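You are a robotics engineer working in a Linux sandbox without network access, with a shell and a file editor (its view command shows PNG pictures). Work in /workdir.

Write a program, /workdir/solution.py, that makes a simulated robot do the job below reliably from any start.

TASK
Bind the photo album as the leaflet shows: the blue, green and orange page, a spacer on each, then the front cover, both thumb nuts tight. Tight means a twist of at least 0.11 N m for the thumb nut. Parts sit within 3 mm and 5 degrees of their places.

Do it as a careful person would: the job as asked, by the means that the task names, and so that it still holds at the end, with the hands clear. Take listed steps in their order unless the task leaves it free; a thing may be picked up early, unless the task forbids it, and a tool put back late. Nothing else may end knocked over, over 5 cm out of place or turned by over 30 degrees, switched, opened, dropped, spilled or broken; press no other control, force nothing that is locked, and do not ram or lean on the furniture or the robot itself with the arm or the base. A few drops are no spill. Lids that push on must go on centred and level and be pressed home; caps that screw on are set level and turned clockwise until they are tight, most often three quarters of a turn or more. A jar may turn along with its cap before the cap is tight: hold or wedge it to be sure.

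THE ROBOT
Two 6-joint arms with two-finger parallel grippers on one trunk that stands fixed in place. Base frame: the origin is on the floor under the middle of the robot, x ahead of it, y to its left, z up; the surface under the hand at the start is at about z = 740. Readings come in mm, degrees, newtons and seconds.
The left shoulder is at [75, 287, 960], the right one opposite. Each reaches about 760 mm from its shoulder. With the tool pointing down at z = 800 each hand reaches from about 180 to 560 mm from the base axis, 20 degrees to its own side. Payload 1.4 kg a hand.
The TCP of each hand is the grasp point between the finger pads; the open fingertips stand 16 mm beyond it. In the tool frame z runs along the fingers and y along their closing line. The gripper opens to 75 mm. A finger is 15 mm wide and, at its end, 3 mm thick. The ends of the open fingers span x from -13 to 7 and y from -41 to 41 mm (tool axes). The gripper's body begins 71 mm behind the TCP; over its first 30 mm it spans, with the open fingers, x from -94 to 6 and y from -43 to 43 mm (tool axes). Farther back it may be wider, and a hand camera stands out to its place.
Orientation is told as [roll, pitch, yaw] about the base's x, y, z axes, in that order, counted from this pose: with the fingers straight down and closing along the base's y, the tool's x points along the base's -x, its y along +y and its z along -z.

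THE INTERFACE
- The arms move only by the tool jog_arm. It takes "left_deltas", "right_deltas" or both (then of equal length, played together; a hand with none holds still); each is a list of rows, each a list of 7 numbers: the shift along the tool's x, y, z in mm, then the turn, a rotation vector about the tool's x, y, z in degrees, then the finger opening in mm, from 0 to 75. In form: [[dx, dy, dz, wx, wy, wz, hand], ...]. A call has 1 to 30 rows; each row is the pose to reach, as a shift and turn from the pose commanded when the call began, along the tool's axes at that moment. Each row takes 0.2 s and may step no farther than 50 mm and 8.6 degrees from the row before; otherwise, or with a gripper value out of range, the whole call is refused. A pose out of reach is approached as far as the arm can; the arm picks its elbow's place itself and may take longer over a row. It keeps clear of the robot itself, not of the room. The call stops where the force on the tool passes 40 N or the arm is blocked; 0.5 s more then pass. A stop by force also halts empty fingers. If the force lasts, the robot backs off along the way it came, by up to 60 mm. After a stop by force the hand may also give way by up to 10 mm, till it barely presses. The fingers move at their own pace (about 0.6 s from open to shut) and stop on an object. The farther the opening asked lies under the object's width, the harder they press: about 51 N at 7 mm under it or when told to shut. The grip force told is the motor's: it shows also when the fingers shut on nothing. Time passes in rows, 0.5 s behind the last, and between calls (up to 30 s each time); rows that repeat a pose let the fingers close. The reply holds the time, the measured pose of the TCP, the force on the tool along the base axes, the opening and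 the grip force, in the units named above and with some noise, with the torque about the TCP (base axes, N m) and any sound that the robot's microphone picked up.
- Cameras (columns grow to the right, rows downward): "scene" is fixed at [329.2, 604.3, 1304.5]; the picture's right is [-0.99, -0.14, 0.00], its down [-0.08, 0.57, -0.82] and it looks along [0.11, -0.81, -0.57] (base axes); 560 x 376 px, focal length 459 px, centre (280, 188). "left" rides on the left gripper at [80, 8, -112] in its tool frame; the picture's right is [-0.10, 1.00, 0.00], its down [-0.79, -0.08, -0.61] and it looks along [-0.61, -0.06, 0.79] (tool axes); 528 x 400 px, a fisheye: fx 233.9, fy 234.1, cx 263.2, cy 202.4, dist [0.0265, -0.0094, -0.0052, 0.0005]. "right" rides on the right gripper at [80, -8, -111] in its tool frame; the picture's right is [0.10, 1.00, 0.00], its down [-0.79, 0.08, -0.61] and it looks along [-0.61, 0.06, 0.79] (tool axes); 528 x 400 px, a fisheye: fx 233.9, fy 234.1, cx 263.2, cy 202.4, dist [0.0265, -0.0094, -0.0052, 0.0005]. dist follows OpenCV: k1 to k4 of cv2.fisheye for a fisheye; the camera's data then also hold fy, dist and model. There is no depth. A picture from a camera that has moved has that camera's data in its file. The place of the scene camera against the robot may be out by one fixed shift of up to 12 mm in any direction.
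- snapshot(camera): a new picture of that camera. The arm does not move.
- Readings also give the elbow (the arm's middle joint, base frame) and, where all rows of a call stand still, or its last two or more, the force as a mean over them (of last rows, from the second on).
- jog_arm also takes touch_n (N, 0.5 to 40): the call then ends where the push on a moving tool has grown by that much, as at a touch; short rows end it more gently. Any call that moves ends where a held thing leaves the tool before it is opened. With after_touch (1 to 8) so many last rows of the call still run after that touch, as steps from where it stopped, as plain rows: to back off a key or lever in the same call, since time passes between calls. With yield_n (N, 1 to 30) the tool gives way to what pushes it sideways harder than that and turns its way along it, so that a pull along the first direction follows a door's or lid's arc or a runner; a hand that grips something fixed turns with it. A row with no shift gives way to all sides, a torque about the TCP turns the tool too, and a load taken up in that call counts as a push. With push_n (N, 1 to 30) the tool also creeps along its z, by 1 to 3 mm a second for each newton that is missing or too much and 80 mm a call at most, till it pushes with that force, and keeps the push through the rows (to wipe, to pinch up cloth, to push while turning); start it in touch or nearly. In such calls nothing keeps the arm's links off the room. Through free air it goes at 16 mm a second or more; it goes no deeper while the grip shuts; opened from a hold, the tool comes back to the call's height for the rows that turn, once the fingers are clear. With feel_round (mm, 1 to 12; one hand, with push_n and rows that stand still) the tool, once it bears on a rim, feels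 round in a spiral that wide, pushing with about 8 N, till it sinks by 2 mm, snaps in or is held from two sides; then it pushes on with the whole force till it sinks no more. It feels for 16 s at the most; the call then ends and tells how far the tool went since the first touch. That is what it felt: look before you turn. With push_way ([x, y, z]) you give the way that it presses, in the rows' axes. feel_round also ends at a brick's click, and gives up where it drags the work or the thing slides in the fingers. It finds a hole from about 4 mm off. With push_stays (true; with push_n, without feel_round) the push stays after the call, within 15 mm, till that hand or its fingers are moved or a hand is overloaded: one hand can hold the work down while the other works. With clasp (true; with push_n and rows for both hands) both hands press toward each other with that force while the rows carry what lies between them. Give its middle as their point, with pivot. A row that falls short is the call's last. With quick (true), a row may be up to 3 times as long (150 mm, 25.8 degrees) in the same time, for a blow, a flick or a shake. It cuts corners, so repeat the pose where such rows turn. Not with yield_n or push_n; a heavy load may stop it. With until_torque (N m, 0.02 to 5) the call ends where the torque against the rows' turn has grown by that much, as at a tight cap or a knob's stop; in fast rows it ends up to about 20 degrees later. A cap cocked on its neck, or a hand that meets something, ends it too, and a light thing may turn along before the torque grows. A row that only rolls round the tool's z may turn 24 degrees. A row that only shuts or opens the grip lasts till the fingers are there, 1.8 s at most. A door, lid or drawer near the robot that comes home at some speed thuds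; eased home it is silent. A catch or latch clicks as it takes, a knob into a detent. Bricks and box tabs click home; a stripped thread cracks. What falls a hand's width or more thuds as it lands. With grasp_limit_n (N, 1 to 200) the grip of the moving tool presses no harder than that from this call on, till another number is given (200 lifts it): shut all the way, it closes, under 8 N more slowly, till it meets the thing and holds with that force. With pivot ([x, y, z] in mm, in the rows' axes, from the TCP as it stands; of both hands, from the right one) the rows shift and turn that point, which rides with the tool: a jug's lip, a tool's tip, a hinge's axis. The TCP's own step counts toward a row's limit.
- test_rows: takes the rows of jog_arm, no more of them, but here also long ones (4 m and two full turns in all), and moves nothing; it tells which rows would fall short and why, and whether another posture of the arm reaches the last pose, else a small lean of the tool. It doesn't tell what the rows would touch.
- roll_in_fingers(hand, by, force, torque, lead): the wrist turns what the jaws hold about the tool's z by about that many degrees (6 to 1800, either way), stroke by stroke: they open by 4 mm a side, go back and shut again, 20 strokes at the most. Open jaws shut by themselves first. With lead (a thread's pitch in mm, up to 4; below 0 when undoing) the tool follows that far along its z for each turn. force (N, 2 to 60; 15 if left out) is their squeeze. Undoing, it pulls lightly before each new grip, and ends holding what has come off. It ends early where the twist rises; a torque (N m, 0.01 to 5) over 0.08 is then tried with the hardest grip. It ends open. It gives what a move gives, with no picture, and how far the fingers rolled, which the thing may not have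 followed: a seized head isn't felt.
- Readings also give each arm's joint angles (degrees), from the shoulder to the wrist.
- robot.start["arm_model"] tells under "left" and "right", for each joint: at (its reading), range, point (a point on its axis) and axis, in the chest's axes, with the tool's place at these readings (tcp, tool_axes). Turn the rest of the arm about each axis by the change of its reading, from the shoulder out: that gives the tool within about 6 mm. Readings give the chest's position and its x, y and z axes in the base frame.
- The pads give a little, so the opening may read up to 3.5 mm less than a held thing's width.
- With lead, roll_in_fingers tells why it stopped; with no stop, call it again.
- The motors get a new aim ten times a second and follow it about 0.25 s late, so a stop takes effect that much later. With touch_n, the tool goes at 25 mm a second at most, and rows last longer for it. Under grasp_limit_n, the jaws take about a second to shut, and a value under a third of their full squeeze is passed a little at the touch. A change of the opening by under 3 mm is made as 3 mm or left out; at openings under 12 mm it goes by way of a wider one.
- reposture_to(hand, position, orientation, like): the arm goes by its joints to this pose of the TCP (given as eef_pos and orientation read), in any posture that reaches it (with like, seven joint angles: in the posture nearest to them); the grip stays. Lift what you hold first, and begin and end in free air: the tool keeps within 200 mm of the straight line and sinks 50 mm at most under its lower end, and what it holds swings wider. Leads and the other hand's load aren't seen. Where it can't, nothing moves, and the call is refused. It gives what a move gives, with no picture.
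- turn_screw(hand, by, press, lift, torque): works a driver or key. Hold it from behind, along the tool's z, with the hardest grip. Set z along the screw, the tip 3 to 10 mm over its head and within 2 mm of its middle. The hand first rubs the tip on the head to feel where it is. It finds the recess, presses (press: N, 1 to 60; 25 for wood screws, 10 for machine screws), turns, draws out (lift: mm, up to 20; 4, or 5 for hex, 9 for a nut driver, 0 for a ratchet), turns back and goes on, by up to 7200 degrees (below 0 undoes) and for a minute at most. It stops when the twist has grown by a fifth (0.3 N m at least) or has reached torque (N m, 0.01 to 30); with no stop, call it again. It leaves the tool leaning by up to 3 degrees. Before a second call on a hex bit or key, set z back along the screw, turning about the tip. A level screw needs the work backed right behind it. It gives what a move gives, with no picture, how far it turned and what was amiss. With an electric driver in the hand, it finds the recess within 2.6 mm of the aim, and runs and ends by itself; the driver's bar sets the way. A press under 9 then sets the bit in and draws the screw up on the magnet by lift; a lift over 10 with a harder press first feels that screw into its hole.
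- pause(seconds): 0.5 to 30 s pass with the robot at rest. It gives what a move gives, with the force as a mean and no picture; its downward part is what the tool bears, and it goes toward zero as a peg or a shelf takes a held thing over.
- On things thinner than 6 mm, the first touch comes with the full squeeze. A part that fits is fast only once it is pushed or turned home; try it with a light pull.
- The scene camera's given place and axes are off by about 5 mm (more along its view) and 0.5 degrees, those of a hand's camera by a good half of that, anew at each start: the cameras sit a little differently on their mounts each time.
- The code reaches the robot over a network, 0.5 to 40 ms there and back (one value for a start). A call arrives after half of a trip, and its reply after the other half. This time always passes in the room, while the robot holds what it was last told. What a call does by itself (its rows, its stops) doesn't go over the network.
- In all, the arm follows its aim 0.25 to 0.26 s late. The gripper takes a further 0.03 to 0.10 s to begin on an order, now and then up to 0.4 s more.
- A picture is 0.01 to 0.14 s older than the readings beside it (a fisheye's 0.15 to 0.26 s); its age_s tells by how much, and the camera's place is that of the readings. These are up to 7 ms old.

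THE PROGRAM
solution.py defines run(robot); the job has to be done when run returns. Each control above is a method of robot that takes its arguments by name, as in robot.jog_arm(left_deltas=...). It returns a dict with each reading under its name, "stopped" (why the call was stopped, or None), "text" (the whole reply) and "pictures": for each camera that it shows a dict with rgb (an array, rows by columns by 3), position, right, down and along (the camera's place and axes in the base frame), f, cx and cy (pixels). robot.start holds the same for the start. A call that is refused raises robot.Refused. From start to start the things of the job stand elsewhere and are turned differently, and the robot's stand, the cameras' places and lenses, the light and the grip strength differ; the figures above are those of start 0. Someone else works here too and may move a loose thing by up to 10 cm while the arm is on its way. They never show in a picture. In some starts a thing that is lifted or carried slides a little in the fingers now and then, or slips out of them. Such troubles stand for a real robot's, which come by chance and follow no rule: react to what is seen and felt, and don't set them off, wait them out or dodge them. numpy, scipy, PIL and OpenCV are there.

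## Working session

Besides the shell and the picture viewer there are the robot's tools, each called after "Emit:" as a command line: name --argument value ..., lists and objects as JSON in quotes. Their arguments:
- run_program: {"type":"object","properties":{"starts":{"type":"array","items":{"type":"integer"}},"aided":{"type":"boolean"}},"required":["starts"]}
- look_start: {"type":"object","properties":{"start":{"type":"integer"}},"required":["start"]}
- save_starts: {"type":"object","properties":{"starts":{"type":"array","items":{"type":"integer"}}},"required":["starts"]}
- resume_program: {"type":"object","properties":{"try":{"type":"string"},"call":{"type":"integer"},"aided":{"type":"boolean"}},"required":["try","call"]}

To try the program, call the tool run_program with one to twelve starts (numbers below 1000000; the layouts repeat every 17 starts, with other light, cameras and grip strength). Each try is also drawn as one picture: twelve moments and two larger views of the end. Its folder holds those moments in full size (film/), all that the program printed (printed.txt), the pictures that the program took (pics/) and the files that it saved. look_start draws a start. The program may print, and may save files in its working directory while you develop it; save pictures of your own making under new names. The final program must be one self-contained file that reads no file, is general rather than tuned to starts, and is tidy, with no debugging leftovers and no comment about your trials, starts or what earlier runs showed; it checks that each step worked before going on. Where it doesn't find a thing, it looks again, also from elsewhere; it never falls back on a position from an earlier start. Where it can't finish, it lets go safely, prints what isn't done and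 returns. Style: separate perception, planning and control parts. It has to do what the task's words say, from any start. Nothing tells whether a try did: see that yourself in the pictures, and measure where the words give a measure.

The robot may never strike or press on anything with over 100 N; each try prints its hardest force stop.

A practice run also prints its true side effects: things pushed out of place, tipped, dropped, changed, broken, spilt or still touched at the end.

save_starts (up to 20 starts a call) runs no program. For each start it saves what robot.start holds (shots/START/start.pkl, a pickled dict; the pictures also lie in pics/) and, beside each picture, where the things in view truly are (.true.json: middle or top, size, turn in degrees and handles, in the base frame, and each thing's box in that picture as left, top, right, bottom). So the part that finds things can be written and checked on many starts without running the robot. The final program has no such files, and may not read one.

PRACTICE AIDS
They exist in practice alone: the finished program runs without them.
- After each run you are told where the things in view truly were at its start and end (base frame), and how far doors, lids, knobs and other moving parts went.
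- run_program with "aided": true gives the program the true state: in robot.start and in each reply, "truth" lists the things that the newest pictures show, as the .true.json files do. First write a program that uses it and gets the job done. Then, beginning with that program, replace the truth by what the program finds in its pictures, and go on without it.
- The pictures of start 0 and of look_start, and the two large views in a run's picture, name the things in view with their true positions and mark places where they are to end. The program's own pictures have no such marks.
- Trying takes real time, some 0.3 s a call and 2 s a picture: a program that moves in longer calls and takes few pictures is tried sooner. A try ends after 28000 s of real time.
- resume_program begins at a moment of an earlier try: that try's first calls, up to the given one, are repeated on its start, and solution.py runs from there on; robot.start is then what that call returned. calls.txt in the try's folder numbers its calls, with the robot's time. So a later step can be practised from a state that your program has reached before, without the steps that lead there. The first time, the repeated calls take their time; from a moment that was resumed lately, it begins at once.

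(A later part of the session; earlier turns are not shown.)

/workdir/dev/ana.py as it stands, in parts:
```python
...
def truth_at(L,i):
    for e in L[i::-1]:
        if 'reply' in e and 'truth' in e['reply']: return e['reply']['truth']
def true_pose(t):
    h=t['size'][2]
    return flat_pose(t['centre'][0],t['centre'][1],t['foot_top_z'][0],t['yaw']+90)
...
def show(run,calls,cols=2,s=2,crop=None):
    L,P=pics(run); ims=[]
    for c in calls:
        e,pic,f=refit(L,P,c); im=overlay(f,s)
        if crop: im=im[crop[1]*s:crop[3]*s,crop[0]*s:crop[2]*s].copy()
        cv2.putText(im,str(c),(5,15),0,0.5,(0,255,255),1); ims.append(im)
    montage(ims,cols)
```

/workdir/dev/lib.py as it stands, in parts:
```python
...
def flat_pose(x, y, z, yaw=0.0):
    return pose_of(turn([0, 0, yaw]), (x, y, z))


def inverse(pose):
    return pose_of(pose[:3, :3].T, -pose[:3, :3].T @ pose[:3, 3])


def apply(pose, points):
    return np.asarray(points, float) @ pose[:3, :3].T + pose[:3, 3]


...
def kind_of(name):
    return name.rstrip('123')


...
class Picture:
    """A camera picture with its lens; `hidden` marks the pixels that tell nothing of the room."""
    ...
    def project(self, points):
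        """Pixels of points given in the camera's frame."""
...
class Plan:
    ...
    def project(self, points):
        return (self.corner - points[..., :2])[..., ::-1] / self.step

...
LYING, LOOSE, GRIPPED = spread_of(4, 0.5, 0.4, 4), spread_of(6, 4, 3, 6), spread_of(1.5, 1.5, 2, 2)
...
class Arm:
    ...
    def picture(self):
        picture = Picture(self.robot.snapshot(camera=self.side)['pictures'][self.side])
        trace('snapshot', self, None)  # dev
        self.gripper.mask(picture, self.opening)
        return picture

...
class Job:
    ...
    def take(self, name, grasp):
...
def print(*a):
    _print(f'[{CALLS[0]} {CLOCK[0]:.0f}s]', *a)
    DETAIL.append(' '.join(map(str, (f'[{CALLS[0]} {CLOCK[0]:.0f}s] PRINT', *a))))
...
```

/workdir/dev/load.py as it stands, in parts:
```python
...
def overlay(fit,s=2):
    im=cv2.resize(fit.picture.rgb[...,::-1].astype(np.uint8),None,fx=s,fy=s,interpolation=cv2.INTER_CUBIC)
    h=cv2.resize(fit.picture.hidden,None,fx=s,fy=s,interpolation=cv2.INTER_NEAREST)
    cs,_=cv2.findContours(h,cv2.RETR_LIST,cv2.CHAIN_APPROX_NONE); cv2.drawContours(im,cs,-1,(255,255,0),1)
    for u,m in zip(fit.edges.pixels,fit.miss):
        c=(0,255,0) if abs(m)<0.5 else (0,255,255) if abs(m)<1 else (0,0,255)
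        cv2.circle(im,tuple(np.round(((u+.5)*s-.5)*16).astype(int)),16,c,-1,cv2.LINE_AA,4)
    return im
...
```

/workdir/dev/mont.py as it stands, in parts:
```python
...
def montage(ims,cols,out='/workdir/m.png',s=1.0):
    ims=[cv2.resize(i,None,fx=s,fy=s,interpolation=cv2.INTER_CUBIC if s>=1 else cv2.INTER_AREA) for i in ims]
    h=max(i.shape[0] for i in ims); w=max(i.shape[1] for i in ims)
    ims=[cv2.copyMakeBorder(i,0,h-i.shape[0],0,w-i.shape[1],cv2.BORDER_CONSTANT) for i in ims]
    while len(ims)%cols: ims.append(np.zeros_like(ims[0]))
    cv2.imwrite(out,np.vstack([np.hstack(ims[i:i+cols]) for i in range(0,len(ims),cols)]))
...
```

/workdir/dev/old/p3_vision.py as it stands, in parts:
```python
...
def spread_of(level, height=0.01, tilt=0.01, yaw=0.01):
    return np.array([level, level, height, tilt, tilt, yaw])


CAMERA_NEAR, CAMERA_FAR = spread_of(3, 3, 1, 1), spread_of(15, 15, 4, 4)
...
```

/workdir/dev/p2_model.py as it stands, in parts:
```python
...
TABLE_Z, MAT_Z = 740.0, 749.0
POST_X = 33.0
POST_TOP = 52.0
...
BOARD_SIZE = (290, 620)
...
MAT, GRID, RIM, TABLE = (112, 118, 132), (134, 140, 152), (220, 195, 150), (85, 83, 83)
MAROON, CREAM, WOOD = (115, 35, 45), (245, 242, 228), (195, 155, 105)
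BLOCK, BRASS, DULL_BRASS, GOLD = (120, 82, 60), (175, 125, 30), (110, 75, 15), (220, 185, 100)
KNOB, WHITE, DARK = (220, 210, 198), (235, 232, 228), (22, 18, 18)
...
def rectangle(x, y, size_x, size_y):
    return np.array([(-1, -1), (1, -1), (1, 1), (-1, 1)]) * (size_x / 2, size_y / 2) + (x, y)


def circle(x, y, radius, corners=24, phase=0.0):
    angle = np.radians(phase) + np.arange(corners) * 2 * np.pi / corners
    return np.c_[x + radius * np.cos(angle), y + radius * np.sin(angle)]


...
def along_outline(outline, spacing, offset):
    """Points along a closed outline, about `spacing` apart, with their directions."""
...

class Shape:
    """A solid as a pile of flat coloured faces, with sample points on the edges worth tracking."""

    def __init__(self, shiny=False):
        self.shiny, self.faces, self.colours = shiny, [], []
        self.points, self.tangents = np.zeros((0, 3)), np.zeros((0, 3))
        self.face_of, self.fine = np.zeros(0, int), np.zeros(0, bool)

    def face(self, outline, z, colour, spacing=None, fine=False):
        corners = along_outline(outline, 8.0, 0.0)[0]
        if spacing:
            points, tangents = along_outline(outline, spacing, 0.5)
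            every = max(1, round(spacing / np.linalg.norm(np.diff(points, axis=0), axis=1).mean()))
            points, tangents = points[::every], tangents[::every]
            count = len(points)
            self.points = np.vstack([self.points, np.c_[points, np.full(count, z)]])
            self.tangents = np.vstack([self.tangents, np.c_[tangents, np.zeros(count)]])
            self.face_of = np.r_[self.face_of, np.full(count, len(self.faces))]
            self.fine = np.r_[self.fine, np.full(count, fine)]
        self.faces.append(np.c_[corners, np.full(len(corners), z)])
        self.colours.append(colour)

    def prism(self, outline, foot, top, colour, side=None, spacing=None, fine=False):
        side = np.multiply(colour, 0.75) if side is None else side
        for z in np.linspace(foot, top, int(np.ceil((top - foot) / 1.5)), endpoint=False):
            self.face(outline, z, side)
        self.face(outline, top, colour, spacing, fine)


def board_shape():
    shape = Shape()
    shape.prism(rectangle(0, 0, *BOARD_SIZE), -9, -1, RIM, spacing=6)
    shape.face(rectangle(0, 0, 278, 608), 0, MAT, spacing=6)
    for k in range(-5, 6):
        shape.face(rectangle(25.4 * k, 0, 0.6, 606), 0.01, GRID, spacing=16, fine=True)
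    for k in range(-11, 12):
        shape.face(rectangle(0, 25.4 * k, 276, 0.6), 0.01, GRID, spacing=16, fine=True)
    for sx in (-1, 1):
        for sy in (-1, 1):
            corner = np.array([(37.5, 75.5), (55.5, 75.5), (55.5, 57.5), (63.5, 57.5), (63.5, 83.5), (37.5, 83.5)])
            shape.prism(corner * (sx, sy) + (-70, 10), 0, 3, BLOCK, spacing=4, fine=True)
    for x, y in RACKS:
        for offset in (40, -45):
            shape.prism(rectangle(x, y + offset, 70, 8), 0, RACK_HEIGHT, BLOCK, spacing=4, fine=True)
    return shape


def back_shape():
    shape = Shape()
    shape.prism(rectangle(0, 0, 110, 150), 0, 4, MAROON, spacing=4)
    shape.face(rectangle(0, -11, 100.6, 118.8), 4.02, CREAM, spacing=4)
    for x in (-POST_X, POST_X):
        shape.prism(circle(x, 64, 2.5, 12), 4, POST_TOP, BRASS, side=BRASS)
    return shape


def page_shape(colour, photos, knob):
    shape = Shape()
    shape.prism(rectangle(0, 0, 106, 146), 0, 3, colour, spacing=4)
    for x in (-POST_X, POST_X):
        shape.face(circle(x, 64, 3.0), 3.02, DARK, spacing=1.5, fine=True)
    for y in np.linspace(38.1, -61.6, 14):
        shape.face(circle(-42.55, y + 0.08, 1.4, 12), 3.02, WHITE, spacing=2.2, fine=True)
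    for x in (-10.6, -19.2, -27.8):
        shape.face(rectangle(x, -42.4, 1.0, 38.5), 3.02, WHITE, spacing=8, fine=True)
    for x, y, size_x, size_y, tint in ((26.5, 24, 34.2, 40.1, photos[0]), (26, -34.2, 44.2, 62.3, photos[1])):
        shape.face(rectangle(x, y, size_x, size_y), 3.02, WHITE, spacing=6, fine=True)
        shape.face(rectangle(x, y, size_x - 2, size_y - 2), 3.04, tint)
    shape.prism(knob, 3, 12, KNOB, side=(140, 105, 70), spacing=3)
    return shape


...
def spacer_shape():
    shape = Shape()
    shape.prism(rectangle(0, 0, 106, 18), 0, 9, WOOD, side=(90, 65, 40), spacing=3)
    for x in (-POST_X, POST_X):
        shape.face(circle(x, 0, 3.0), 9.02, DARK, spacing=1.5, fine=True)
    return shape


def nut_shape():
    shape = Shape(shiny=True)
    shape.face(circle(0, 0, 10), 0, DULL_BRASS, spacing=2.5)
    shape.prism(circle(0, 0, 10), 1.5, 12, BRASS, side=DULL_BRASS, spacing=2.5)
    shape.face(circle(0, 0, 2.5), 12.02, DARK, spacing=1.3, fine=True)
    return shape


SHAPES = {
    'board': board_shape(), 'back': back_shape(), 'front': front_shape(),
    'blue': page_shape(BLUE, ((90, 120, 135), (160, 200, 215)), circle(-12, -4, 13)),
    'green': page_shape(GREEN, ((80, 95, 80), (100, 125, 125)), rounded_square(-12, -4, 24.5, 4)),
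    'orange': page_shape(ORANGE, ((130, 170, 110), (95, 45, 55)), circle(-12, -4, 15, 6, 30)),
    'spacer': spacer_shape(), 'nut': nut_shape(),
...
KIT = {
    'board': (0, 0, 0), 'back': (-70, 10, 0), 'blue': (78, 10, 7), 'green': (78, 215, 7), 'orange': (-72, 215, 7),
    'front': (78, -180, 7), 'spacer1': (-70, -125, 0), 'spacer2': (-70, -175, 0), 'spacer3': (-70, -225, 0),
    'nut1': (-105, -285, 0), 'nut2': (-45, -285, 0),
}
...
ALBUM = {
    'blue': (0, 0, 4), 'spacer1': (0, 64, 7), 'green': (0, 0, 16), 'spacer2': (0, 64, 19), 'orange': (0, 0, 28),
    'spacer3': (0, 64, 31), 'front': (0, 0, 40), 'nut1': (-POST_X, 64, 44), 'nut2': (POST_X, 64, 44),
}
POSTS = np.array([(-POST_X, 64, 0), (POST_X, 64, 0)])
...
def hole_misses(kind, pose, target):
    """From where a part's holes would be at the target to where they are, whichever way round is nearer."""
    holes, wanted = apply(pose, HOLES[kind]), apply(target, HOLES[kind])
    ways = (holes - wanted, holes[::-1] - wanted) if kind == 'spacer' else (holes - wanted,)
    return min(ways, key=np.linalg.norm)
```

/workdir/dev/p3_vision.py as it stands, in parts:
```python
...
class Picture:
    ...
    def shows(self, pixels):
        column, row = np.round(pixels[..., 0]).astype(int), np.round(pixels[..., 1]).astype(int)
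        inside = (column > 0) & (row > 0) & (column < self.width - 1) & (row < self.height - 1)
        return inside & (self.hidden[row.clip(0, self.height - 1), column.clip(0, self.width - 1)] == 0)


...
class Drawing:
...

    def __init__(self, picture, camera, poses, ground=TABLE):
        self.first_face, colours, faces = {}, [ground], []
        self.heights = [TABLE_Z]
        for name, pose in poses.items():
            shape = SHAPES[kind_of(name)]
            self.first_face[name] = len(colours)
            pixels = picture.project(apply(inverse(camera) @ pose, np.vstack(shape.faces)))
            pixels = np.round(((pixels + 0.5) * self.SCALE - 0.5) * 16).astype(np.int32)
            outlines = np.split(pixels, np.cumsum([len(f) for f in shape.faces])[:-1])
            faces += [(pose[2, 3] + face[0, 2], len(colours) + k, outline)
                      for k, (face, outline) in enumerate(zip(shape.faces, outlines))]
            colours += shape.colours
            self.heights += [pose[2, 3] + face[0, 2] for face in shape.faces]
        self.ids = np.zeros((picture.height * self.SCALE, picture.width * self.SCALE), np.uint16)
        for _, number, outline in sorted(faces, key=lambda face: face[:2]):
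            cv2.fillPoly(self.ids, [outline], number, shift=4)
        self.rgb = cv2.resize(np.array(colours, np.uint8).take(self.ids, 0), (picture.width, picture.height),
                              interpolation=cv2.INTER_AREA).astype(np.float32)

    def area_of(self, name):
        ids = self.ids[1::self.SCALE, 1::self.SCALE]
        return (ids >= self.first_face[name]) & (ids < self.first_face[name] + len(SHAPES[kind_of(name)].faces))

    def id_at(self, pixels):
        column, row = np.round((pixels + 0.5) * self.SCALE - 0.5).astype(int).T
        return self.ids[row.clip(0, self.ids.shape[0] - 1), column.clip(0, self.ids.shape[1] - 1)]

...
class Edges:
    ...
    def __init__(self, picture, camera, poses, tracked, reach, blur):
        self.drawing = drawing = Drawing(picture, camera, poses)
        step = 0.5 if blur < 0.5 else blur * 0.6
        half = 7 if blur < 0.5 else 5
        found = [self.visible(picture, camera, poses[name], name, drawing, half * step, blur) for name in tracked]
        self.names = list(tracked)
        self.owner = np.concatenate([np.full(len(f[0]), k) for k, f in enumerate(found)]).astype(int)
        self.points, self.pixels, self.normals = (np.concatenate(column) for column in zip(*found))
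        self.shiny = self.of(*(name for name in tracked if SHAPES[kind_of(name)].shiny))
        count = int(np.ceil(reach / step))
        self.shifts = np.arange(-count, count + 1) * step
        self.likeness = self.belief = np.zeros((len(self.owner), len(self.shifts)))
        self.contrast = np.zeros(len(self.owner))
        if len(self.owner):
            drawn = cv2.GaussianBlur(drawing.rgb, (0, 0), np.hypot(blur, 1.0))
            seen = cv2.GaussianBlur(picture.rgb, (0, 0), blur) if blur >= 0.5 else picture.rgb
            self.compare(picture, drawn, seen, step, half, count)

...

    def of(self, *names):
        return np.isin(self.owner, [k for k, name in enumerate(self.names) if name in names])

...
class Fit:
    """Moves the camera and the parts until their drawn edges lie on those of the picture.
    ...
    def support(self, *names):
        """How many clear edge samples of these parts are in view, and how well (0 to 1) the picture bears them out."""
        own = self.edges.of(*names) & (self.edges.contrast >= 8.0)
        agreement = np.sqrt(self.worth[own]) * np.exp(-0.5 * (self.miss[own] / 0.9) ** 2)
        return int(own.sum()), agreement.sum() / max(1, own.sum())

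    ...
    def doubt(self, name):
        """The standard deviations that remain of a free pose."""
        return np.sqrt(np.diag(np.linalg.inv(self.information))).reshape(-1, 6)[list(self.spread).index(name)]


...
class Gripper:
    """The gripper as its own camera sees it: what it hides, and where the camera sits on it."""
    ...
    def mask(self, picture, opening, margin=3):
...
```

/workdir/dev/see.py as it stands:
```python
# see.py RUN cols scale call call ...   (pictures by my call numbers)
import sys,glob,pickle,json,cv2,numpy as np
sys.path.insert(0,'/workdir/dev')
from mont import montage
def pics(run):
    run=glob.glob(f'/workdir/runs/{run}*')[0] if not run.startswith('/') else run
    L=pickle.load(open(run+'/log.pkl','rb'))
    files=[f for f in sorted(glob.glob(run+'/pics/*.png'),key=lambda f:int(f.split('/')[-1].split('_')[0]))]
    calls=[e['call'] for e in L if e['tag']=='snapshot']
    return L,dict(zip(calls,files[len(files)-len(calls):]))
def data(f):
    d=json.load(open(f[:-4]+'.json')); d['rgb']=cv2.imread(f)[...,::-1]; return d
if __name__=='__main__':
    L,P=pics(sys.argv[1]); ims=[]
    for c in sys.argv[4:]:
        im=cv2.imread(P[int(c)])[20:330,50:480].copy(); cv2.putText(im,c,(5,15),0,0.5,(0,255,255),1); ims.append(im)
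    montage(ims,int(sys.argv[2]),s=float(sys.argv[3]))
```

View /workdir/start0/pics/000_scene.png

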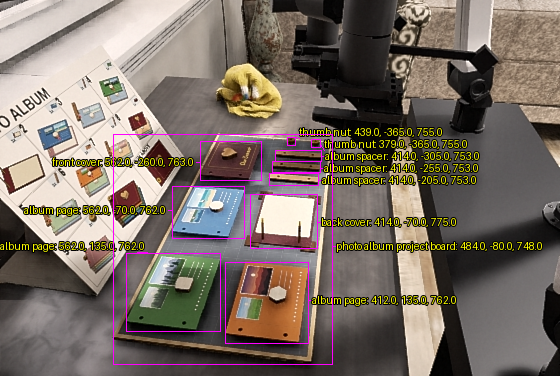

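```bash
cd /workdir/dev; cat ../runs/014_start102/detail.txt | cut -c1-200 | sed -n 215,420p | grep -v "look" | cut -c1-170; python - <<'E'
from ana import *
L,P=pics('014_start102')
print(truth_at(L,len(L)-1))
E
```

```text
[216 436s] holes [-1.83 -0.96  0.97 -1.83 -0.75  0.45] slid [ 0.47 -0.04 -0.51 -0.26  0.49 -0.15]
[218 440s] holes [-0.95 -0.06  1.99 -0.95 -0.02  1.86] slid [ 0.44 -0.04 -0.49 -0.24  0.45 -0.16]
[220 444s] holes [-0.5  -0.82  1.42 -0.5  -1.05  1.34] slid [ 0.45 -0.03 -0.5  -0.24  0.47 -0.15]
[222 448s] holes [-0.07 -0.72  2.3  -0.07 -0.81  2.18] slid [ 0.45 -0.03 -0.51 -0.26  0.45 -0.16]
[224 452s] holes [-1.25  0.01  1.83 -1.25 -0.09  1.87] slid [ 0.42 -0.07 -0.51 -0.27  0.4  -0.15]
[226 455s] in [-0.62  0.02 -4.13 -0.62 -0.08 -4.38]
[228 457s] down -1.5 [-0.17  0.27  4.47 -0.17  0.21  4.21] [-0.8 -1.5  1.5]
[230 463s] CAUGHT 1 [-0.38  0.11  2.71 -0.38  0.11  2.44]
[232 465s] down -1.5 [-0.3   0.33  0.38 -0.3   0.44 -0.01] [-1.2  0.   0. ]
[235 468s] placed [ 0.08  0.22 -0.59  0.08  0.32 -1.01]
[235 468s] checkpoint
[235 468s] ===== put on nut1
[235 468s] carry right 0.59 direct [392.5   -9.59 793.  ] 30.57 lean 7.0 heading 0.41 30.57
[237 476s] grasp miss [ 2.74  3.37  1.97  1.37 -0.67 -0.17]
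[239 480s] grasp miss [ 1.32 -0.39  0.29  0.2  -0.21  0.21]
[240 481s] closed 18.7
[246 495s] holes [ 0.08 -1.13  1.91] slid [-0.18 -0.    0.02  0.    0.   -0.  ]
[248 499s] holes [-1.57  0.42  0.35] slid [-0.14  0.05  0.02 -0.    0.    0.  ]
[250 503s] holes [-0.5   0.47  2.17] slid [-0.05 -0.02  0.    0.    0.    0.  ]
[252 506s] in [-0.38  1.12 -3.3 ]
[256 513s] placed [-0.15 -0.13  2.89]
[256 513s] checkpoint
[256 513s] ===== tighten nut1
[256 513s] turning right 0 120 -60
[269 536s] loose [-0.01 -0.03] [0.04 0.03 0.03 0.05 0.01]
[271 542s] stroke False -59.43 17.6 0.01 [([382.0, -6.0, 803.0], 6.0, 0)]
[273 550s] stroke False -59.63 17.6 0.04 [([382.0, -6.0, 802.0], -173.0, 0)]
[275 557s] stroke False -59.42 17.6 0.01 [([382.0, -6.0, 802.0], 8.0, 0)]
[277 564s] stroke False -59.53 17.6 0.07 [([382.0, -6.0, 802.0], -171.0, 0)]
[279 571s] stroke False -59.53 17.6 0.04 [([382.0, -6.0, 802.0], 9.0, 0)]
[281 578s] stroke False -59.73 17.6 0.0 [([382.0, -6.0, 801.0], -171.0, 0)]
[283 585s] stroke False -59.32 17.6 0.05 [([382.0, -6.0, 801.0], 9.0, 0)]
[285 592s] stroke False -59.73 17.6 0.04 [([382.0, -6.0, 800.0], -172.0, 0)]
[287 600s] stroke False -59.22 17.6 0.01 [([382.0, -6.0, 800.0], 9.0, 0)]
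[289 606s] stroke False -59.53 17.6 0.05 [([382.0, -6.0, 800.0], -171.0, 0)]
[291 614s] stroke False -59.74 17.6 -0.01 [([382.0, -6.0, 799.0], 8.0, 0)]
[293 619s] STOP stopped in row 6 (right hand): the torque grew by the amount asked; the commanded pose is now the measured one [389.87 -10.11 813.6 ]
[293 619s] stroke True 55.62 17.6 -0.02 [([382.0, -6.0, 799.0], -56.0, 0)]
[304 632s] tight [0.04 0.  ] [0.07 0.12 0.14 0.24 0.15 0.17 0.27]
[307 635s] nut True [-0.54 -0.18  1.27]
[307 635s] checkpoint
[307 635s] ===== put on nut2
[307 635s] carry right 1.5 direct [458.49  -8.93 793.  ] 30.57 lean 14.0 heading 0.41 30.57
[310 644s] grasp miss [ 0.35  1.97  0.97  1.03 -0.17  0.3 ]
[312 648s] grasp miss [ 0.58 -0.65 -1.57 -0.12  0.    0.23]
[314 652s] grasp miss [ 0.57 -0.08 -0.69 -0.18 -0.32  0.29]
[315 654s] closed 18.7
[321 668s] holes [ 2.33 -0.61  3.46] slid [-0.01 -0.02  0.   -0.    0.    0.  ]
[323 672s] holes [-1.48 -1.23 -0.16] slid [ 0.12 -0.11 -0.03 -0.    0.    0.  ]
[325 676s] holes [ 0.21 -0.66 -0.33] slid [ 0.2  -0.11 -0.05  0.    0.   -0.  ]
[327 679s] in [ 0.06 -0.57 -0.5 ]
[329 685s] in after wiggle [-0.85  0.02 -3.73]
[333 693s] placed [-0.24 -0.17  3.51]
[333 693s] checkpoint
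[333 693s] ===== tighten nut2
[333 693s] turning right 7 120 -60
[346 716s] loose [ 0.01 -0.03] [0.06 0.04 0.05 0.05 0.03]
[348 722s] stroke False -59.75 17.6 0.0 [([382.0, -5.0, 799.0], -100.0, 0), ([448.0, -6.0, 803.0], 6.0, 0)]
[350 729s] stroke False -59.46 17.6 0.02 [([382.0, -5.0, 799.0], -100.0, 0), ([448.0, -6.0, 802.0], -173.0, 0)]
[352 736s] stroke False -59.87 17.6 0.04 [([382.0, -5.0, 799.0], -101.0, 0), ([448.0, -6.0, 802.0], 8.0, 0)]
[354 742s] stroke False -59.56 17.6 -0.03 [([382.0, -5.0, 799.0], -100.0, 0), ([448.0, -5.0, 802.0], -172.0, 0)]
[356 749s] stroke False -59.76 17.6 -0.01 [([382.0, -6.0, 799.0], -101.0, 0), ([448.0, -6.0, 801.0], 8.0, 0)]
[358 757s] stroke False -59.76 17.6 0.03 [([382.0, -6.0, 799.0], -101.0, 0), ([448.0, -6.0, 801.0], -172.0, 0)]
[360 764s] stroke False -59.56 17.6 0.01 [([382.0, -5.0, 799.0], -101.0, 0), ([448.0, -6.0, 801.0], 8.0, 0)]
[362 770s] stroke False -59.55 17.6 0.04 [([382.0, -6.0, 799.0], -100.0, 0), ([448.0, -6.0, 800.0], -172.0, 0)]
[364 777s] stroke False -59.67 17.6 0.04 [([382.0, -6.0, 799.0], -101.0, 0), ([448.0, -6.0, 800.0], 9.0, 0)]
[366 784s] stroke False -59.66 17.6 0.0 [([382.0, -5.0, 799.0], -100.0, 0), ([448.0, -6.0, 799.0], -172.0, 0)]
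[368 791s] stroke False -59.67 17.6 0.04 [([382.0, -6.0, 799.0], -101.0, 0), ([448.0, -6.0, 799.0], 9.0, 0)]
[370 796s] STOP stopped in row 7 (right hand): the torque grew by the amount asked; the commanded pose is now the measured one [453.66 -11.18 815.23]
[370 796s] stroke True 39.59 17.6 -0.04 [([382.0, -5.0, 799.0], -100.0, 0), ([448.0, -6.0, 799.0], -73.0, 0)]
[381 809s] tight [-0.01 -0.03] [0.09 0.18 0.06 0.   0.14 0.25 0.29]
[384 812s] nut True [-0.32 -0.25 -0.69]
[384 812s] checkpoint
[384 812s] ===== try nut1 once more
[384 812s] turning right 0 120 -60
[394 828s] tight [0.03 0.05] [0.12 0.24 0.3 ]
[397 831s] nut True [-0.84 -0.12  1.1 ]
[397 831s] checkpoint
[398 836s] PRINT The album is bound.
[398 836s] end
[0 0s] [{'name': 'album page', 'centre': [414.0, -70.0, 759.0], 'size': [146.0, 106.0, 12.0], 'yaw': -91.0, 'tilt': 0, 'foot_top_z': [753.0, 765.0]}, {'name': 'album spacer', 'centre': [415.0, -6.0, 760.0], 'size': [18.0, 106.0, 9.0], 'yaw': -91.0, 'tilt': 0, 'foot_top_z': [756.0, 765.0]}, {'name': 'album page', 'centre': [414.0, -69.0, 771.0], 'size': [146.0, 106.0, 12.0], 'yaw': -91.0, 'tilt': 0, 'foot_top_z': [765.0, 777.0]}, {'name': 'album spacer', 'centre': [416.0, -7.0, 772.0], 'size': [18.0, 106.0, 9.0], 'yaw': -91.0, 'tilt': 0, 'foot_top_z': [768.0, 777.0]}, {'name': 'album page', 'centre': [415.0, -70.0, 783.0], 'size': [146.0, 106.0, 12.0], 'yaw': -90.0, 'tilt': 0, 'foot_top_z': [777.0, 789.0]}, {'name': 'album spacer', 'centre': [416.0, -6.0, 784.0], 'size': [18.0, 106.0, 9.0], 'yaw': -91.0, 'tilt': 0, 'foot_top_z': [780.0, 789.0]}, {'name': 'front cover', 'centre': [415.0, -70.0, 796.0], 'size': [150.0, 110.0, 15.0], 'yaw': -90.0, 'tilt': 0, 'foot_top_z': [789.0, 804.0]}, {'name': 'thumb nut', 'centre': [382.0, -6.0, 799.0], 'size': [20.0, 20.0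, 12.0], 'yaw': -113.0, 'tilt': 0, 'foot_top_z': [793.0, 805.0]}, {'name': 'thumb nut', 'centre': [448.0, -6.0, 799.0], 'size': [20.0, 20.0, 12.0], 'yaw': -101.0, 'tilt': 0, 'foot_top_z': [793.0, 805.0]}, {'name': 'back cover', 'centre': [414.0, -70.0, 775.0], 'size': [150.0, 110.0, 52.0], 'yaw': -91.0, 'tilt': 0, 'foot_top_z': [749.0, 801.0]}, {'name': 'yellow rainbow t-shirt', 'centre': [594.0, -599.0, 773.0], 'corners': [[689.0, -618.0, 758.0], [520.0, -500.0, 745.0], [494.0, -550.0, 741.0], [622.0, -711.0, 746.0]], 'top_z': 855.0, 'own_corners': [[528.0, -602.0, 741.0], [584.0, -604.0, 741.0], [622.0, -698.0, 741.0], [536.0, -521.0, 746.0]], 'lies_open': 0.2, 'neck': [677.0, -605.0, 742.0]}, {'name': 'photo album project board', 'centre': [484.0, -80.0, 748.0], 'size': [620.0, 290.0, 16.0], 'yaw': -90.0, 'tilt': 0, 'foot_top_z': [740.0, 756.0]}]
```

```bash
cd /workdir/dev; python - <<'E'
from ana import *
show('014_start102',[35,56,67,80],2,2,(90,20,440,300))
E
```

```text
(no output)
```

View /workdir/m.png

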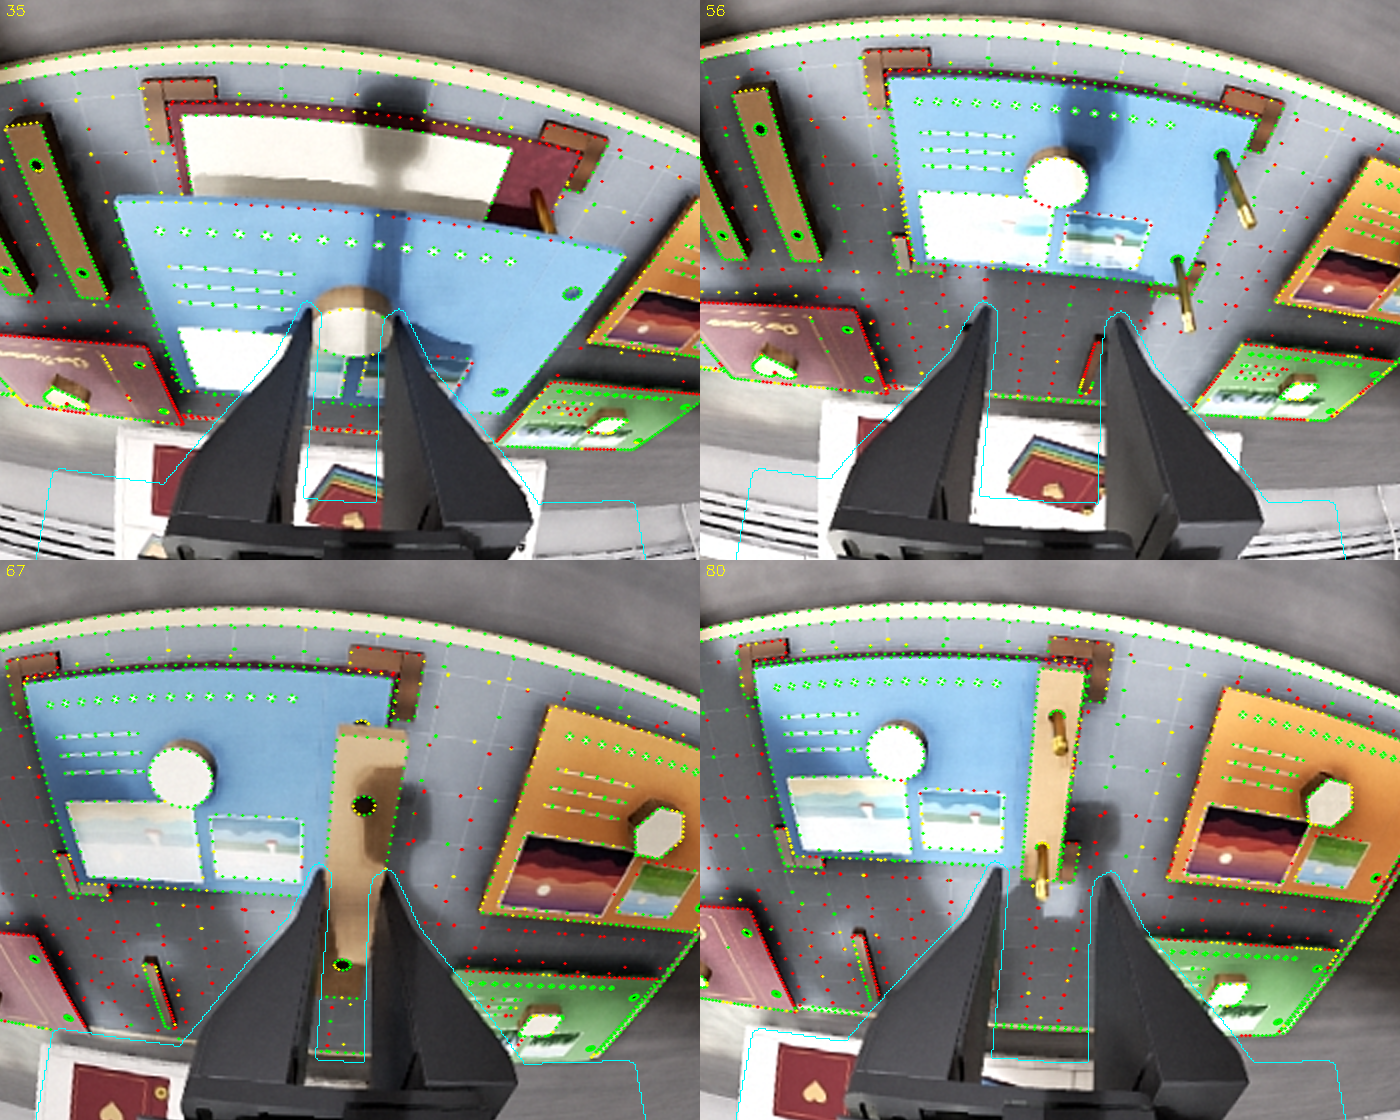

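```bash
cd /workdir/dev; cat > t26.py <<'E'
from ana import *
ims=[]
for run in ('014_start102','014_start105','014_start109','014_start110'):
    L,P=pics(run); n=0
    seen=set()
    for i,e in enumerate(L):
        if e['tag']=='look' and not e['held'] and e['needed'] and e['needed'][0] not in seen and np.linalg.norm((e['poses'][e['needed'][0]]-e['poses']['back'])[:2,3])<75 and kind_of(e['needed'][0])!='nut':
            seen.add(e['needed'][0])
            pic=Picture(data(P[e['call']]))
            for x in (-33,33):
                u=pic.project(apply(inverse(e['camera'])@e['poses']['back'],np.array([[x,64,48.]])))[0]
                c,r=np.round(u).astype(int)
                im=cv2.resize(pic.rgb[r-14:r+14,c-11:c+11,::-1].astype(np.uint8),None,fx=5,fy=5,interpolation=cv2.INTER_CUBIC)
                ims.append(im); n+=1
    while n%14: ims.append(ims[-1]*0); n+=1
montage(ims,14)
E
python t26.py
```

```text
(no output)
```

View /workdir/m.png

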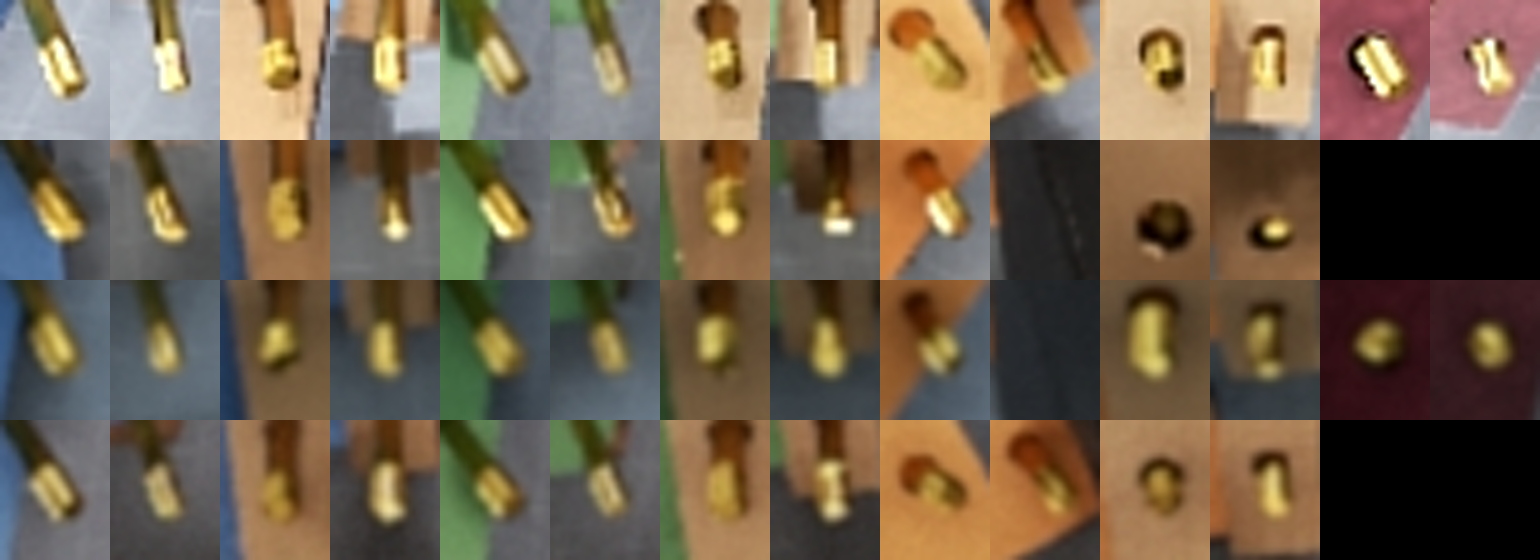

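```bash
cd /workdir/dev; mkdir -p old/v14 && cp p*.py trace.py old/v14/ && python - <<'E'
import re
s=open('p2_model.py').read()
a=s.index('class Shape:'); b=s.index('def board_shape')
s=s[:a]+'''class Shape:
    """A solid as a pile of flat painted faces, with sample points on the edges worth tracking.

    A sample is `fine` if a blurred picture does not show it, `shiny` if its colours cannot be foretold,
    and has a `wall` if a side of that height and of much the same colour drops from it."""
    SAMPLE = np.dtype([('point', float, 3), ('tangent', float, 3), ('paint', int),
                       ('fine', bool), ('shiny', bool), ('wall', float)])

    def __init__(self):
        self.faces, self.paint_of, self.colours, self.heights = [], [], [], []
        self.samples = np.zeros(0, self.SAMPLE)

    def paint(self, outline, levels, colour):
        corners = along_outline(outline, 8.0, 0.0)[0]
        self.faces += [np.c_[corners, np.full(len(corners), z)] for z in levels]
        self.paint_of += [len(self.colours)] * len(levels)
        self.colours.append(colour)
        self.heights.append(max(levels))

    def track(self, points, tangents, **marks):
        samples = np.zeros(len(points), self.SAMPLE)
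        for field, value in dict(marks, point=points, tangent=tangents, paint=len(self.colours) - 1).items():
            samples[field] = value
        self.samples = np.r_[self.samples, samples]

    def track_outline(self, outline, z, spacing, **marks):
        points, tangents = along_outline(outline, spacing, 0.5)
        every = max(1, round(spacing / np.linalg.norm(np.diff(points, axis=0), axis=1).mean()))
        self.track(np.insert(points, 2, z, 1)[::every], np.insert(tangents, 2, 0, 1)[::every], **marks)

    def face(self, outline, z, colour, spacing=None, **marks):
        self.paint(outline, [z], colour)
        if spacing:
            self.track_outline(outline, z, spacing, **marks)

    def sides(self, outline, foot, top, colour):
        self.paint(outline, np.linspace(foot, top - 0.01, int(np.ceil((top - foot) / 1.5)) + 1), colour)

    def prism(self, outline, foot, top, colour, spacing, side=None, **marks):
        self.sides(outline, foot, top, np.multiply(colour, 0.8) if side is None else side)
        self.face(outline, top, colour, spacing, wall=top - foot if side is None else 0, **marks)

    def rod(self, outline, foot, top, colour, spacing):
        """An upright piece of bright metal, known by its flanks."""
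        self.sides(outline, foot, top, colour)
        points = [(x, y, z) for x, y in outline for z in np.arange(foot + spacing / 2, top, spacing)]
        self.track(points, (0, 0, 1), fine=True, shiny=True)


'''+s[b:]
s=s.replace('''    shape.prism(rectangle(0, 0, *BOARD_SIZE), -9, -1, RIM, spacing=6)''','''    shape.prism(rectangle(0, 0, *BOARD_SIZE), -9, -1, RIM, spacing=6)''')
a=s.index('def back_shape'); b=s.index('def page_shape')
s=s[:a]+'''def back_shape():
    shape = Shape()
    shape.prism(rectangle(0, 0, 110, 150), 0, 4, MAROON, spacing=None)
    shape.face(rectangle(0, -11, 100.6, 118.8), 4.02, CREAM, spacing=4)
    for x in (-POST_X, POST_X):
        shape.rod(circle(x, 64, 2.5, 12), 4, 43, DULL_BRASS, spacing=4)
        shape.rod(circle(x, 64, 2.4, 12), 43, POST_TOP, GOLD, spacing=1.5)
        shape.track_outline(circle(x, 64, 2.4, 12), POST_TOP - 0.3, 1.0, fine=True, shiny=True)
    return shape


'''+s[b:]
s=s.replace("shape.prism(rectangle(0, 0, 106, 18), 0, 9, WOOD, side=(90, 65, 40), spacing=3)","shape.prism(rectangle(0, 0, 106, 18), 0, 9, WOOD, spacing=3)")
a=s.index('def nut_shape'); b=s.index('SHAPES = {')
s=s[:a]+'''def nut_shape():
    shape = Shape()
    shape.sides(circle(0, 0, 6), 0, 3, DULL_BRASS)
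    shape.sides(circle(0, 0, 10), 3, 12, DULL_BRASS)
    shape.track_outline(circle(0, 0, 10), 3, 2.5, shiny=True)
    shape.face(circle(0, 0, 10), 12, BRASS, spacing=2.5, shiny=True)
    shape.face(circle(0, 0, 2.5), 12.02, DARK, spacing=1.3, fine=True, shiny=True)
    return shape


'''+s[b:]
open('p2_model.py','w').write(s)

s=open('p3_vision.py').read()
a=s.index("    def __init__(self, picture, camera, poses, ground=TABLE):"); b=s.index("    def id_at(")
s=s[:a]+'''    def __init__(self, picture, camera, poses, ground=TABLE):
        self.first_paint, self.heights, colours, faces = {}, [TABLE_Z], [ground], []
        for name, pose in poses.items():
            shape = SHAPES[kind_of(name)]
            self.first_paint[name] = len(colours)
            pixels = picture.project(apply(inverse(camera) @ pose, np.vstack(shape.faces)))
            pixels = np.round(((pixels + 0.5) * self.SCALE - 0.5) * 16).astype(np.int32)
            outlines = np.split(pixels, np.cumsum([len(f) for f in shape.faces])[:-1])
            faces += [(pose[2, 3] + face[0, 2], len(colours) + paint, outline)
                      for face, paint, outline in zip(shape.faces, shape.paint_of, outlines)]
            colours += shape.colours
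            self.heights += [pose[2, 3] + height for height in shape.heights]
        self.ids = np.zeros((picture.height * self.SCALE, picture.width * self.SCALE), np.uint16)
        for _, paint, outline in sorted(faces, key=lambda face: face[:2]):
            cv2.fillPoly(self.ids, [outline], paint, shift=4)
        self.rgb = cv2.resize(np.array(colours, np.uint8).take(self.ids, 0), (picture.width, picture.height),
                              interpolation=cv2.INTER_AREA).astype(np.float32)

    def area_of(self, name):
        ids = self.ids[1::self.SCALE, 1::self.SCALE]
        return (ids >= self.first_paint[name]) & (ids < self.first_paint[name] + len(SHAPES[kind_of(name)].colours))

'''+s[b:]
s=s.replace('''        self.points, self.pixels, self.normals = (np.concatenate(column) for column in zip(*found))
        self.shiny = self.of(*(name for name in tracked if SHAPES[kind_of(name)].shiny))
''','''        samples, self.pixels, self.normals = (np.concatenate(column) for column in zip(*found))
        self.points, self.shiny = samples['point'], samples['shiny']
''')
a=s.index("        shape = SHAPES[kind_of(name)]\n        to_camera = inverse(camera) @ pose"); b=s.index("    def of(self")
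s=s[:a]+'''        samples, to_camera = SHAPES[kind_of(name)].samples, inverse(camera) @ pose
        pixels = picture.project(apply(to_camera, samples['point']))
        tangents = picture.project(apply(to_camera, samples['point'] + 0.1 * samples['tangent'])) - pixels
        normals = tangents[:, ::-1] * (1, -1) / (np.linalg.norm(tangents, axis=1, keepdims=True) + 1e-9)
        paint = samples['paint'] + drawing.first_paint[name]
        outward = np.subtract(*(drawing.id_at(pixels + way * normals) == paint for way in (-0.5, 0.5)), dtype=int)
        keep = (outward != 0) & picture.shows(pixels + margin * normals) & picture.shows(pixels - margin * normals)
        if blur > 1.2:
            keep &= ~samples['fine']
        elif blur < 0.9:
            feet = picture.project(apply(to_camera, samples['point'] - np.outer(samples['wall'], (0, 0, 1))))
            keep &= ((feet - pixels) * normals).sum(1) * outward < 0.7
        return samples[keep], pixels[keep], normals[keep]

'''+s[b:]
open('p3_vision.py','w').write(s)
E
cat > t27.py <<'E'
from ana import *
import sys
def refit2(L,P,i,spread,levels=Fit.MEDIUM,nominal=True):
    e=L[i]; pic=Picture(data(P[e['call']])); Gripper(e['mount']).mask(pic,e['opening'])
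    poses=dict(e['poses'])
    if nominal: poses['back']=poses['board']@flat_pose(*KIT['back'])
    return Fit(pic,e['camera'],poses,spread,levels,held=e['held'])
if __name__=='__main__':
  ims=[]
  for run in ('014_start102','014_start105','014_start109','014_start110'):
    L,P=pics(run); seen=set(); n=0
    for i,e in enumerate(L):
        if e['tag']=='look' and not e['held'] and e['needed'] and e['needed'][0] not in seen and np.linalg.norm((e['poses'][e['needed'][0]]-e['poses']['back'])[:2,3])<75 and kind_of(e['needed'][0])!='nut':
            name=e['needed'][0]; seen.add(name)
            f=refit2(L,P,i,{'camera':CAMERA_NEAR,name:GRIPPED,'back':spread_of(0.8,yaw=0.8)})
            B=inverse(f.poses['board'])
            tips=apply(B@f.poses['back'],POSTS)[:,:2]-apply(flat_pose(*KIT['back']),POSTS)[:,:2]
            holes=hole_misses(kind_of(name),B@f.poses[name],flat_pose(*KIT['back'])@flat_pose(*ALBUM[name]))
            T=truth_at(L,i); tb=[t for t in T if 'back' in t['name']]; bb=[t for t in T if 'board' in t['name']]
            tt=apply(inverse(true_pose(bb[0]))@true_pose(tb[0]),POSTS)[:,:2]-apply(flat_pose(*KIT['back']),POSTS)[:,:2] if tb and bb else np.zeros(4)
            print(run[-3:],e['call'],name.ljust(8),'tips',tips.ravel(),'true',tt.ravel(),'holes',holes.ravel(),np.array(f.support('back')),f.doubt('back')[[0,1,5]])
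            im=overlay(f,5)
            for x in (-33,33):
                u=f.picture.project(apply(inverse(f.camera)@f.poses['back'],np.array([[x,64,48.]])))[0]
                c,r=np.round(u).astype(int); ims.append(im[5*(r-14):5*(r+14),5*(c-11):5*(c+11)]); n+=1
    while n%14: ims.append(ims[-1]*0); n+=1
  montage(ims,14)
E
python t27.py
```

```text
[0 0s] 102 56 blue     tips [-0.68  0.33 -0.68  0.28] true [0. 0. 0. 0.] holes [-1.08 -0.18 -0.1  -1.08  0.17 -0.24] [149.     0.61] [0.42 0.35 0.26]
[0 0s] 102 80 spacer1  tips [-0.29 -0.29 -0.29 -0.31] true [0. 0. 0. 0.] holes [ 0.32 -0.48 -0.83  0.32 -0.23 -1.08] [125.     0.59] [0.44 0.19 0.23]
[0 0s] 102 108 green    tips [-0.15  0.09 -0.15  0.24] true [1. 1. 1. 1.] holes [ 0.85  1.36 -0.59  0.85  1.36 -0.79] [125.     0.63] [0.51 0.37 0.28]
[0 0s] 102 140 spacer2  tips [0.12 0.26 0.12 0.09] true [1. 0. 1. 0.] holes [ 1.17 -0.11 -1.29  1.17 -0.07 -0.89] [91.    0.48] [0.53 0.24 0.3 ]
[0 0s] 102 172 orange   tips [0.18 0.42 0.18 0.36] true [1. 0. 1. 0.] holes [ 1.45  0.43 -0.28  1.45  0.81 -0.29] [97.    0.47] [0.56 0.27 0.31]
[0 0s] 102 203 spacer3  tips [ 0.5   0.4   0.49 -0.23] true [1. 0. 1. 0.] holes [ 1.69  0.17 -1.71  1.69 -0.1  -1.03] [67.    0.42] [0.59 0.24 0.32]
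[0 0s] 102 235 front    tips [ 0.17 -0.51  0.17 -0.49] true [1. 0. 1. 0.] holes [ 1.63  0.04 -0.69  1.63  0.22 -0.95] [73.    0.71] [0.39 0.43 0.35]
[0 0s] 105 55 blue     tips [ 0.07 -0.58  0.07 -0.6 ] true [0. 0. 0. 0.] holes [-0.01 -0.19 -0.12 -0.02 -0.22 -0.43] [136.     0.67] [0.51 0.26 0.22]
[0 0s] 105 80 spacer1  tips [-0.24 -0.05 -0.24 -0.12] true [0. 0. 0. 0.] holes [ 0.93 -0.36 -0.92  0.93 -0.74 -1.1 ] [115.     0.63] [0.47 0.17 0.2 ]
[0 0s] 105 106 green    tips [ 0.13 -0.53  0.13 -0.41] true [0. 0. 0. 0.] holes [ 0.98  0.13 -0.35  0.98 -0.34 -0.64] [123.     0.65] [0.4  0.32 0.29]
[0 0s] 105 143 spacer2  tips [-0.04 -0.09 -0.04 -0.12] true [0. 0. 0. 0.] holes [ 1.1   0.15  0.14  1.09 -0.57 -0.39] [94.    0.58] [0.54 0.19 0.23]
[0 0s] 105 166 orange   tips [ 0.74 -0.12  0.74 -0.46] true [0. 0. 0. 0.] holes [ 0.08  0.36 -0.97  0.08 -0.21 -0.9 ] [54.    0.52] [0.57 0.7  0.62]
[0 0s] 105 208 spacer3  tips [0.07 0.25 0.07 0.07] true [0. 0. 0. 0.] holes [ 7.21 -1.05  4.46  7.18 -1.93  6.42] [42.    0.39] [0.53 0.27 0.35]
[0 0s] 109 53 blue     tips [-0.03  0.14 -0.03  0.1 ] true [0. 0. 0. 0.] holes [ 0.08  0.73 -0.28  0.08  0.53 -0.46] [154.     0.77] [0.44 0.3  0.23]
[0 0s] 109 76 spacer1  tips [-0.04  0.04 -0.04  0.  ] true [0. 0. 0. 0.] holes [ 0.28  0.05  0.42  0.28  0.07 -0.12] [116.     0.55] [0.57 0.19 0.22]
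[0 0s] 109 102 green    tips [-0.53  0.12 -0.53  0.31] true [0. 1. 0. 1.] holes [-0.15  1.24 -0.33 -0.15  1.26 -0.65] [119.     0.86] [0.45 0.35 0.25]
[0 0s] 109 122 spacer2  tips [-0.39  0.28 -0.39  0.52] true [0. 1. 0. 1.] holes [ 0.69  0.29 -0.17  0.69  0.03 -0.09] [96.    0.62] [0.54 0.17 0.2 ]
[0 0s] 109 148 orange   tips [-0.43 -0.05 -0.43  0.18] true [1. 0. 1. 0.] holes [ 0.41  0.84 -0.23  0.41  0.79 -0.28] [59.    0.55] [0.57 0.72 0.63]
[0 0s] 109 187 spacer3  tips [ 0.38  0.25  0.38 -0.21] true [1. 0. 1. 0.] holes [ 1.25  0.64 -0.61  1.25  0.76 -0.58] [65.    0.57] [0.61 0.22 0.26]
[0 0s] 109 366 front    tips [ 0.21 -0.3   0.21 -0.12] true [1. 0. 1. 0.] holes [ 1.03 -0.16  6.95  0.89  1.13  2.91] [68.    0.71] [0.43 0.48 0.44]
[0 0s] 110 47 blue     tips [-0.13  0.25 -0.13  0.16] true [0. 0. 0. 0.] holes [-0.47  0.77 -0.45 -0.46  0.92 -0.48] [144.     0.71] [0.46 0.37 0.27]
[0 0s] 110 72 spacer1  tips [-0.21 -0.38 -0.21 -0.25] true [0. 0. 0. 0.] holes [ 0.87  0.03 -1.21  0.87  0.14 -1.37] [120.     0.53] [0.48 0.19 0.23]
[0 0s] 110 92 green    tips [-0.07  0.47 -0.07  0.07] true [0. 0. 0. 0.] holes [-0.36  1.04 -0.44 -0.36  1.08 -0.45] [126.     0.74] [0.44 0.41 0.31]
[0 0s] 110 120 spacer2  tips [-0.3   0.46 -0.3   0.59] true [0. 0. 0. 0.] holes [ 0.27  0.94 -0.92  0.27  0.55 -1.26] [91.    0.64] [0.51 0.19 0.23]
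[0 0s] 110 139 orange   tips [ 0.32  0.31  0.32 -0.04] true [0. 0. 0. 0.] holes [0.55 1.15 0.1  0.55 0.88 0.16] [109.     0.43] [0.51 0.32 0.32]
[0 0s] 110 178 spacer3  tips [-0.48 -0.65 -0.48 -0.29] true [0. 0. 0. 0.] holes [ 0.36  0.23 -1.82  0.36  0.01 -1.46] [76.    0.57] [0.56 0.23 0.3 ]
```

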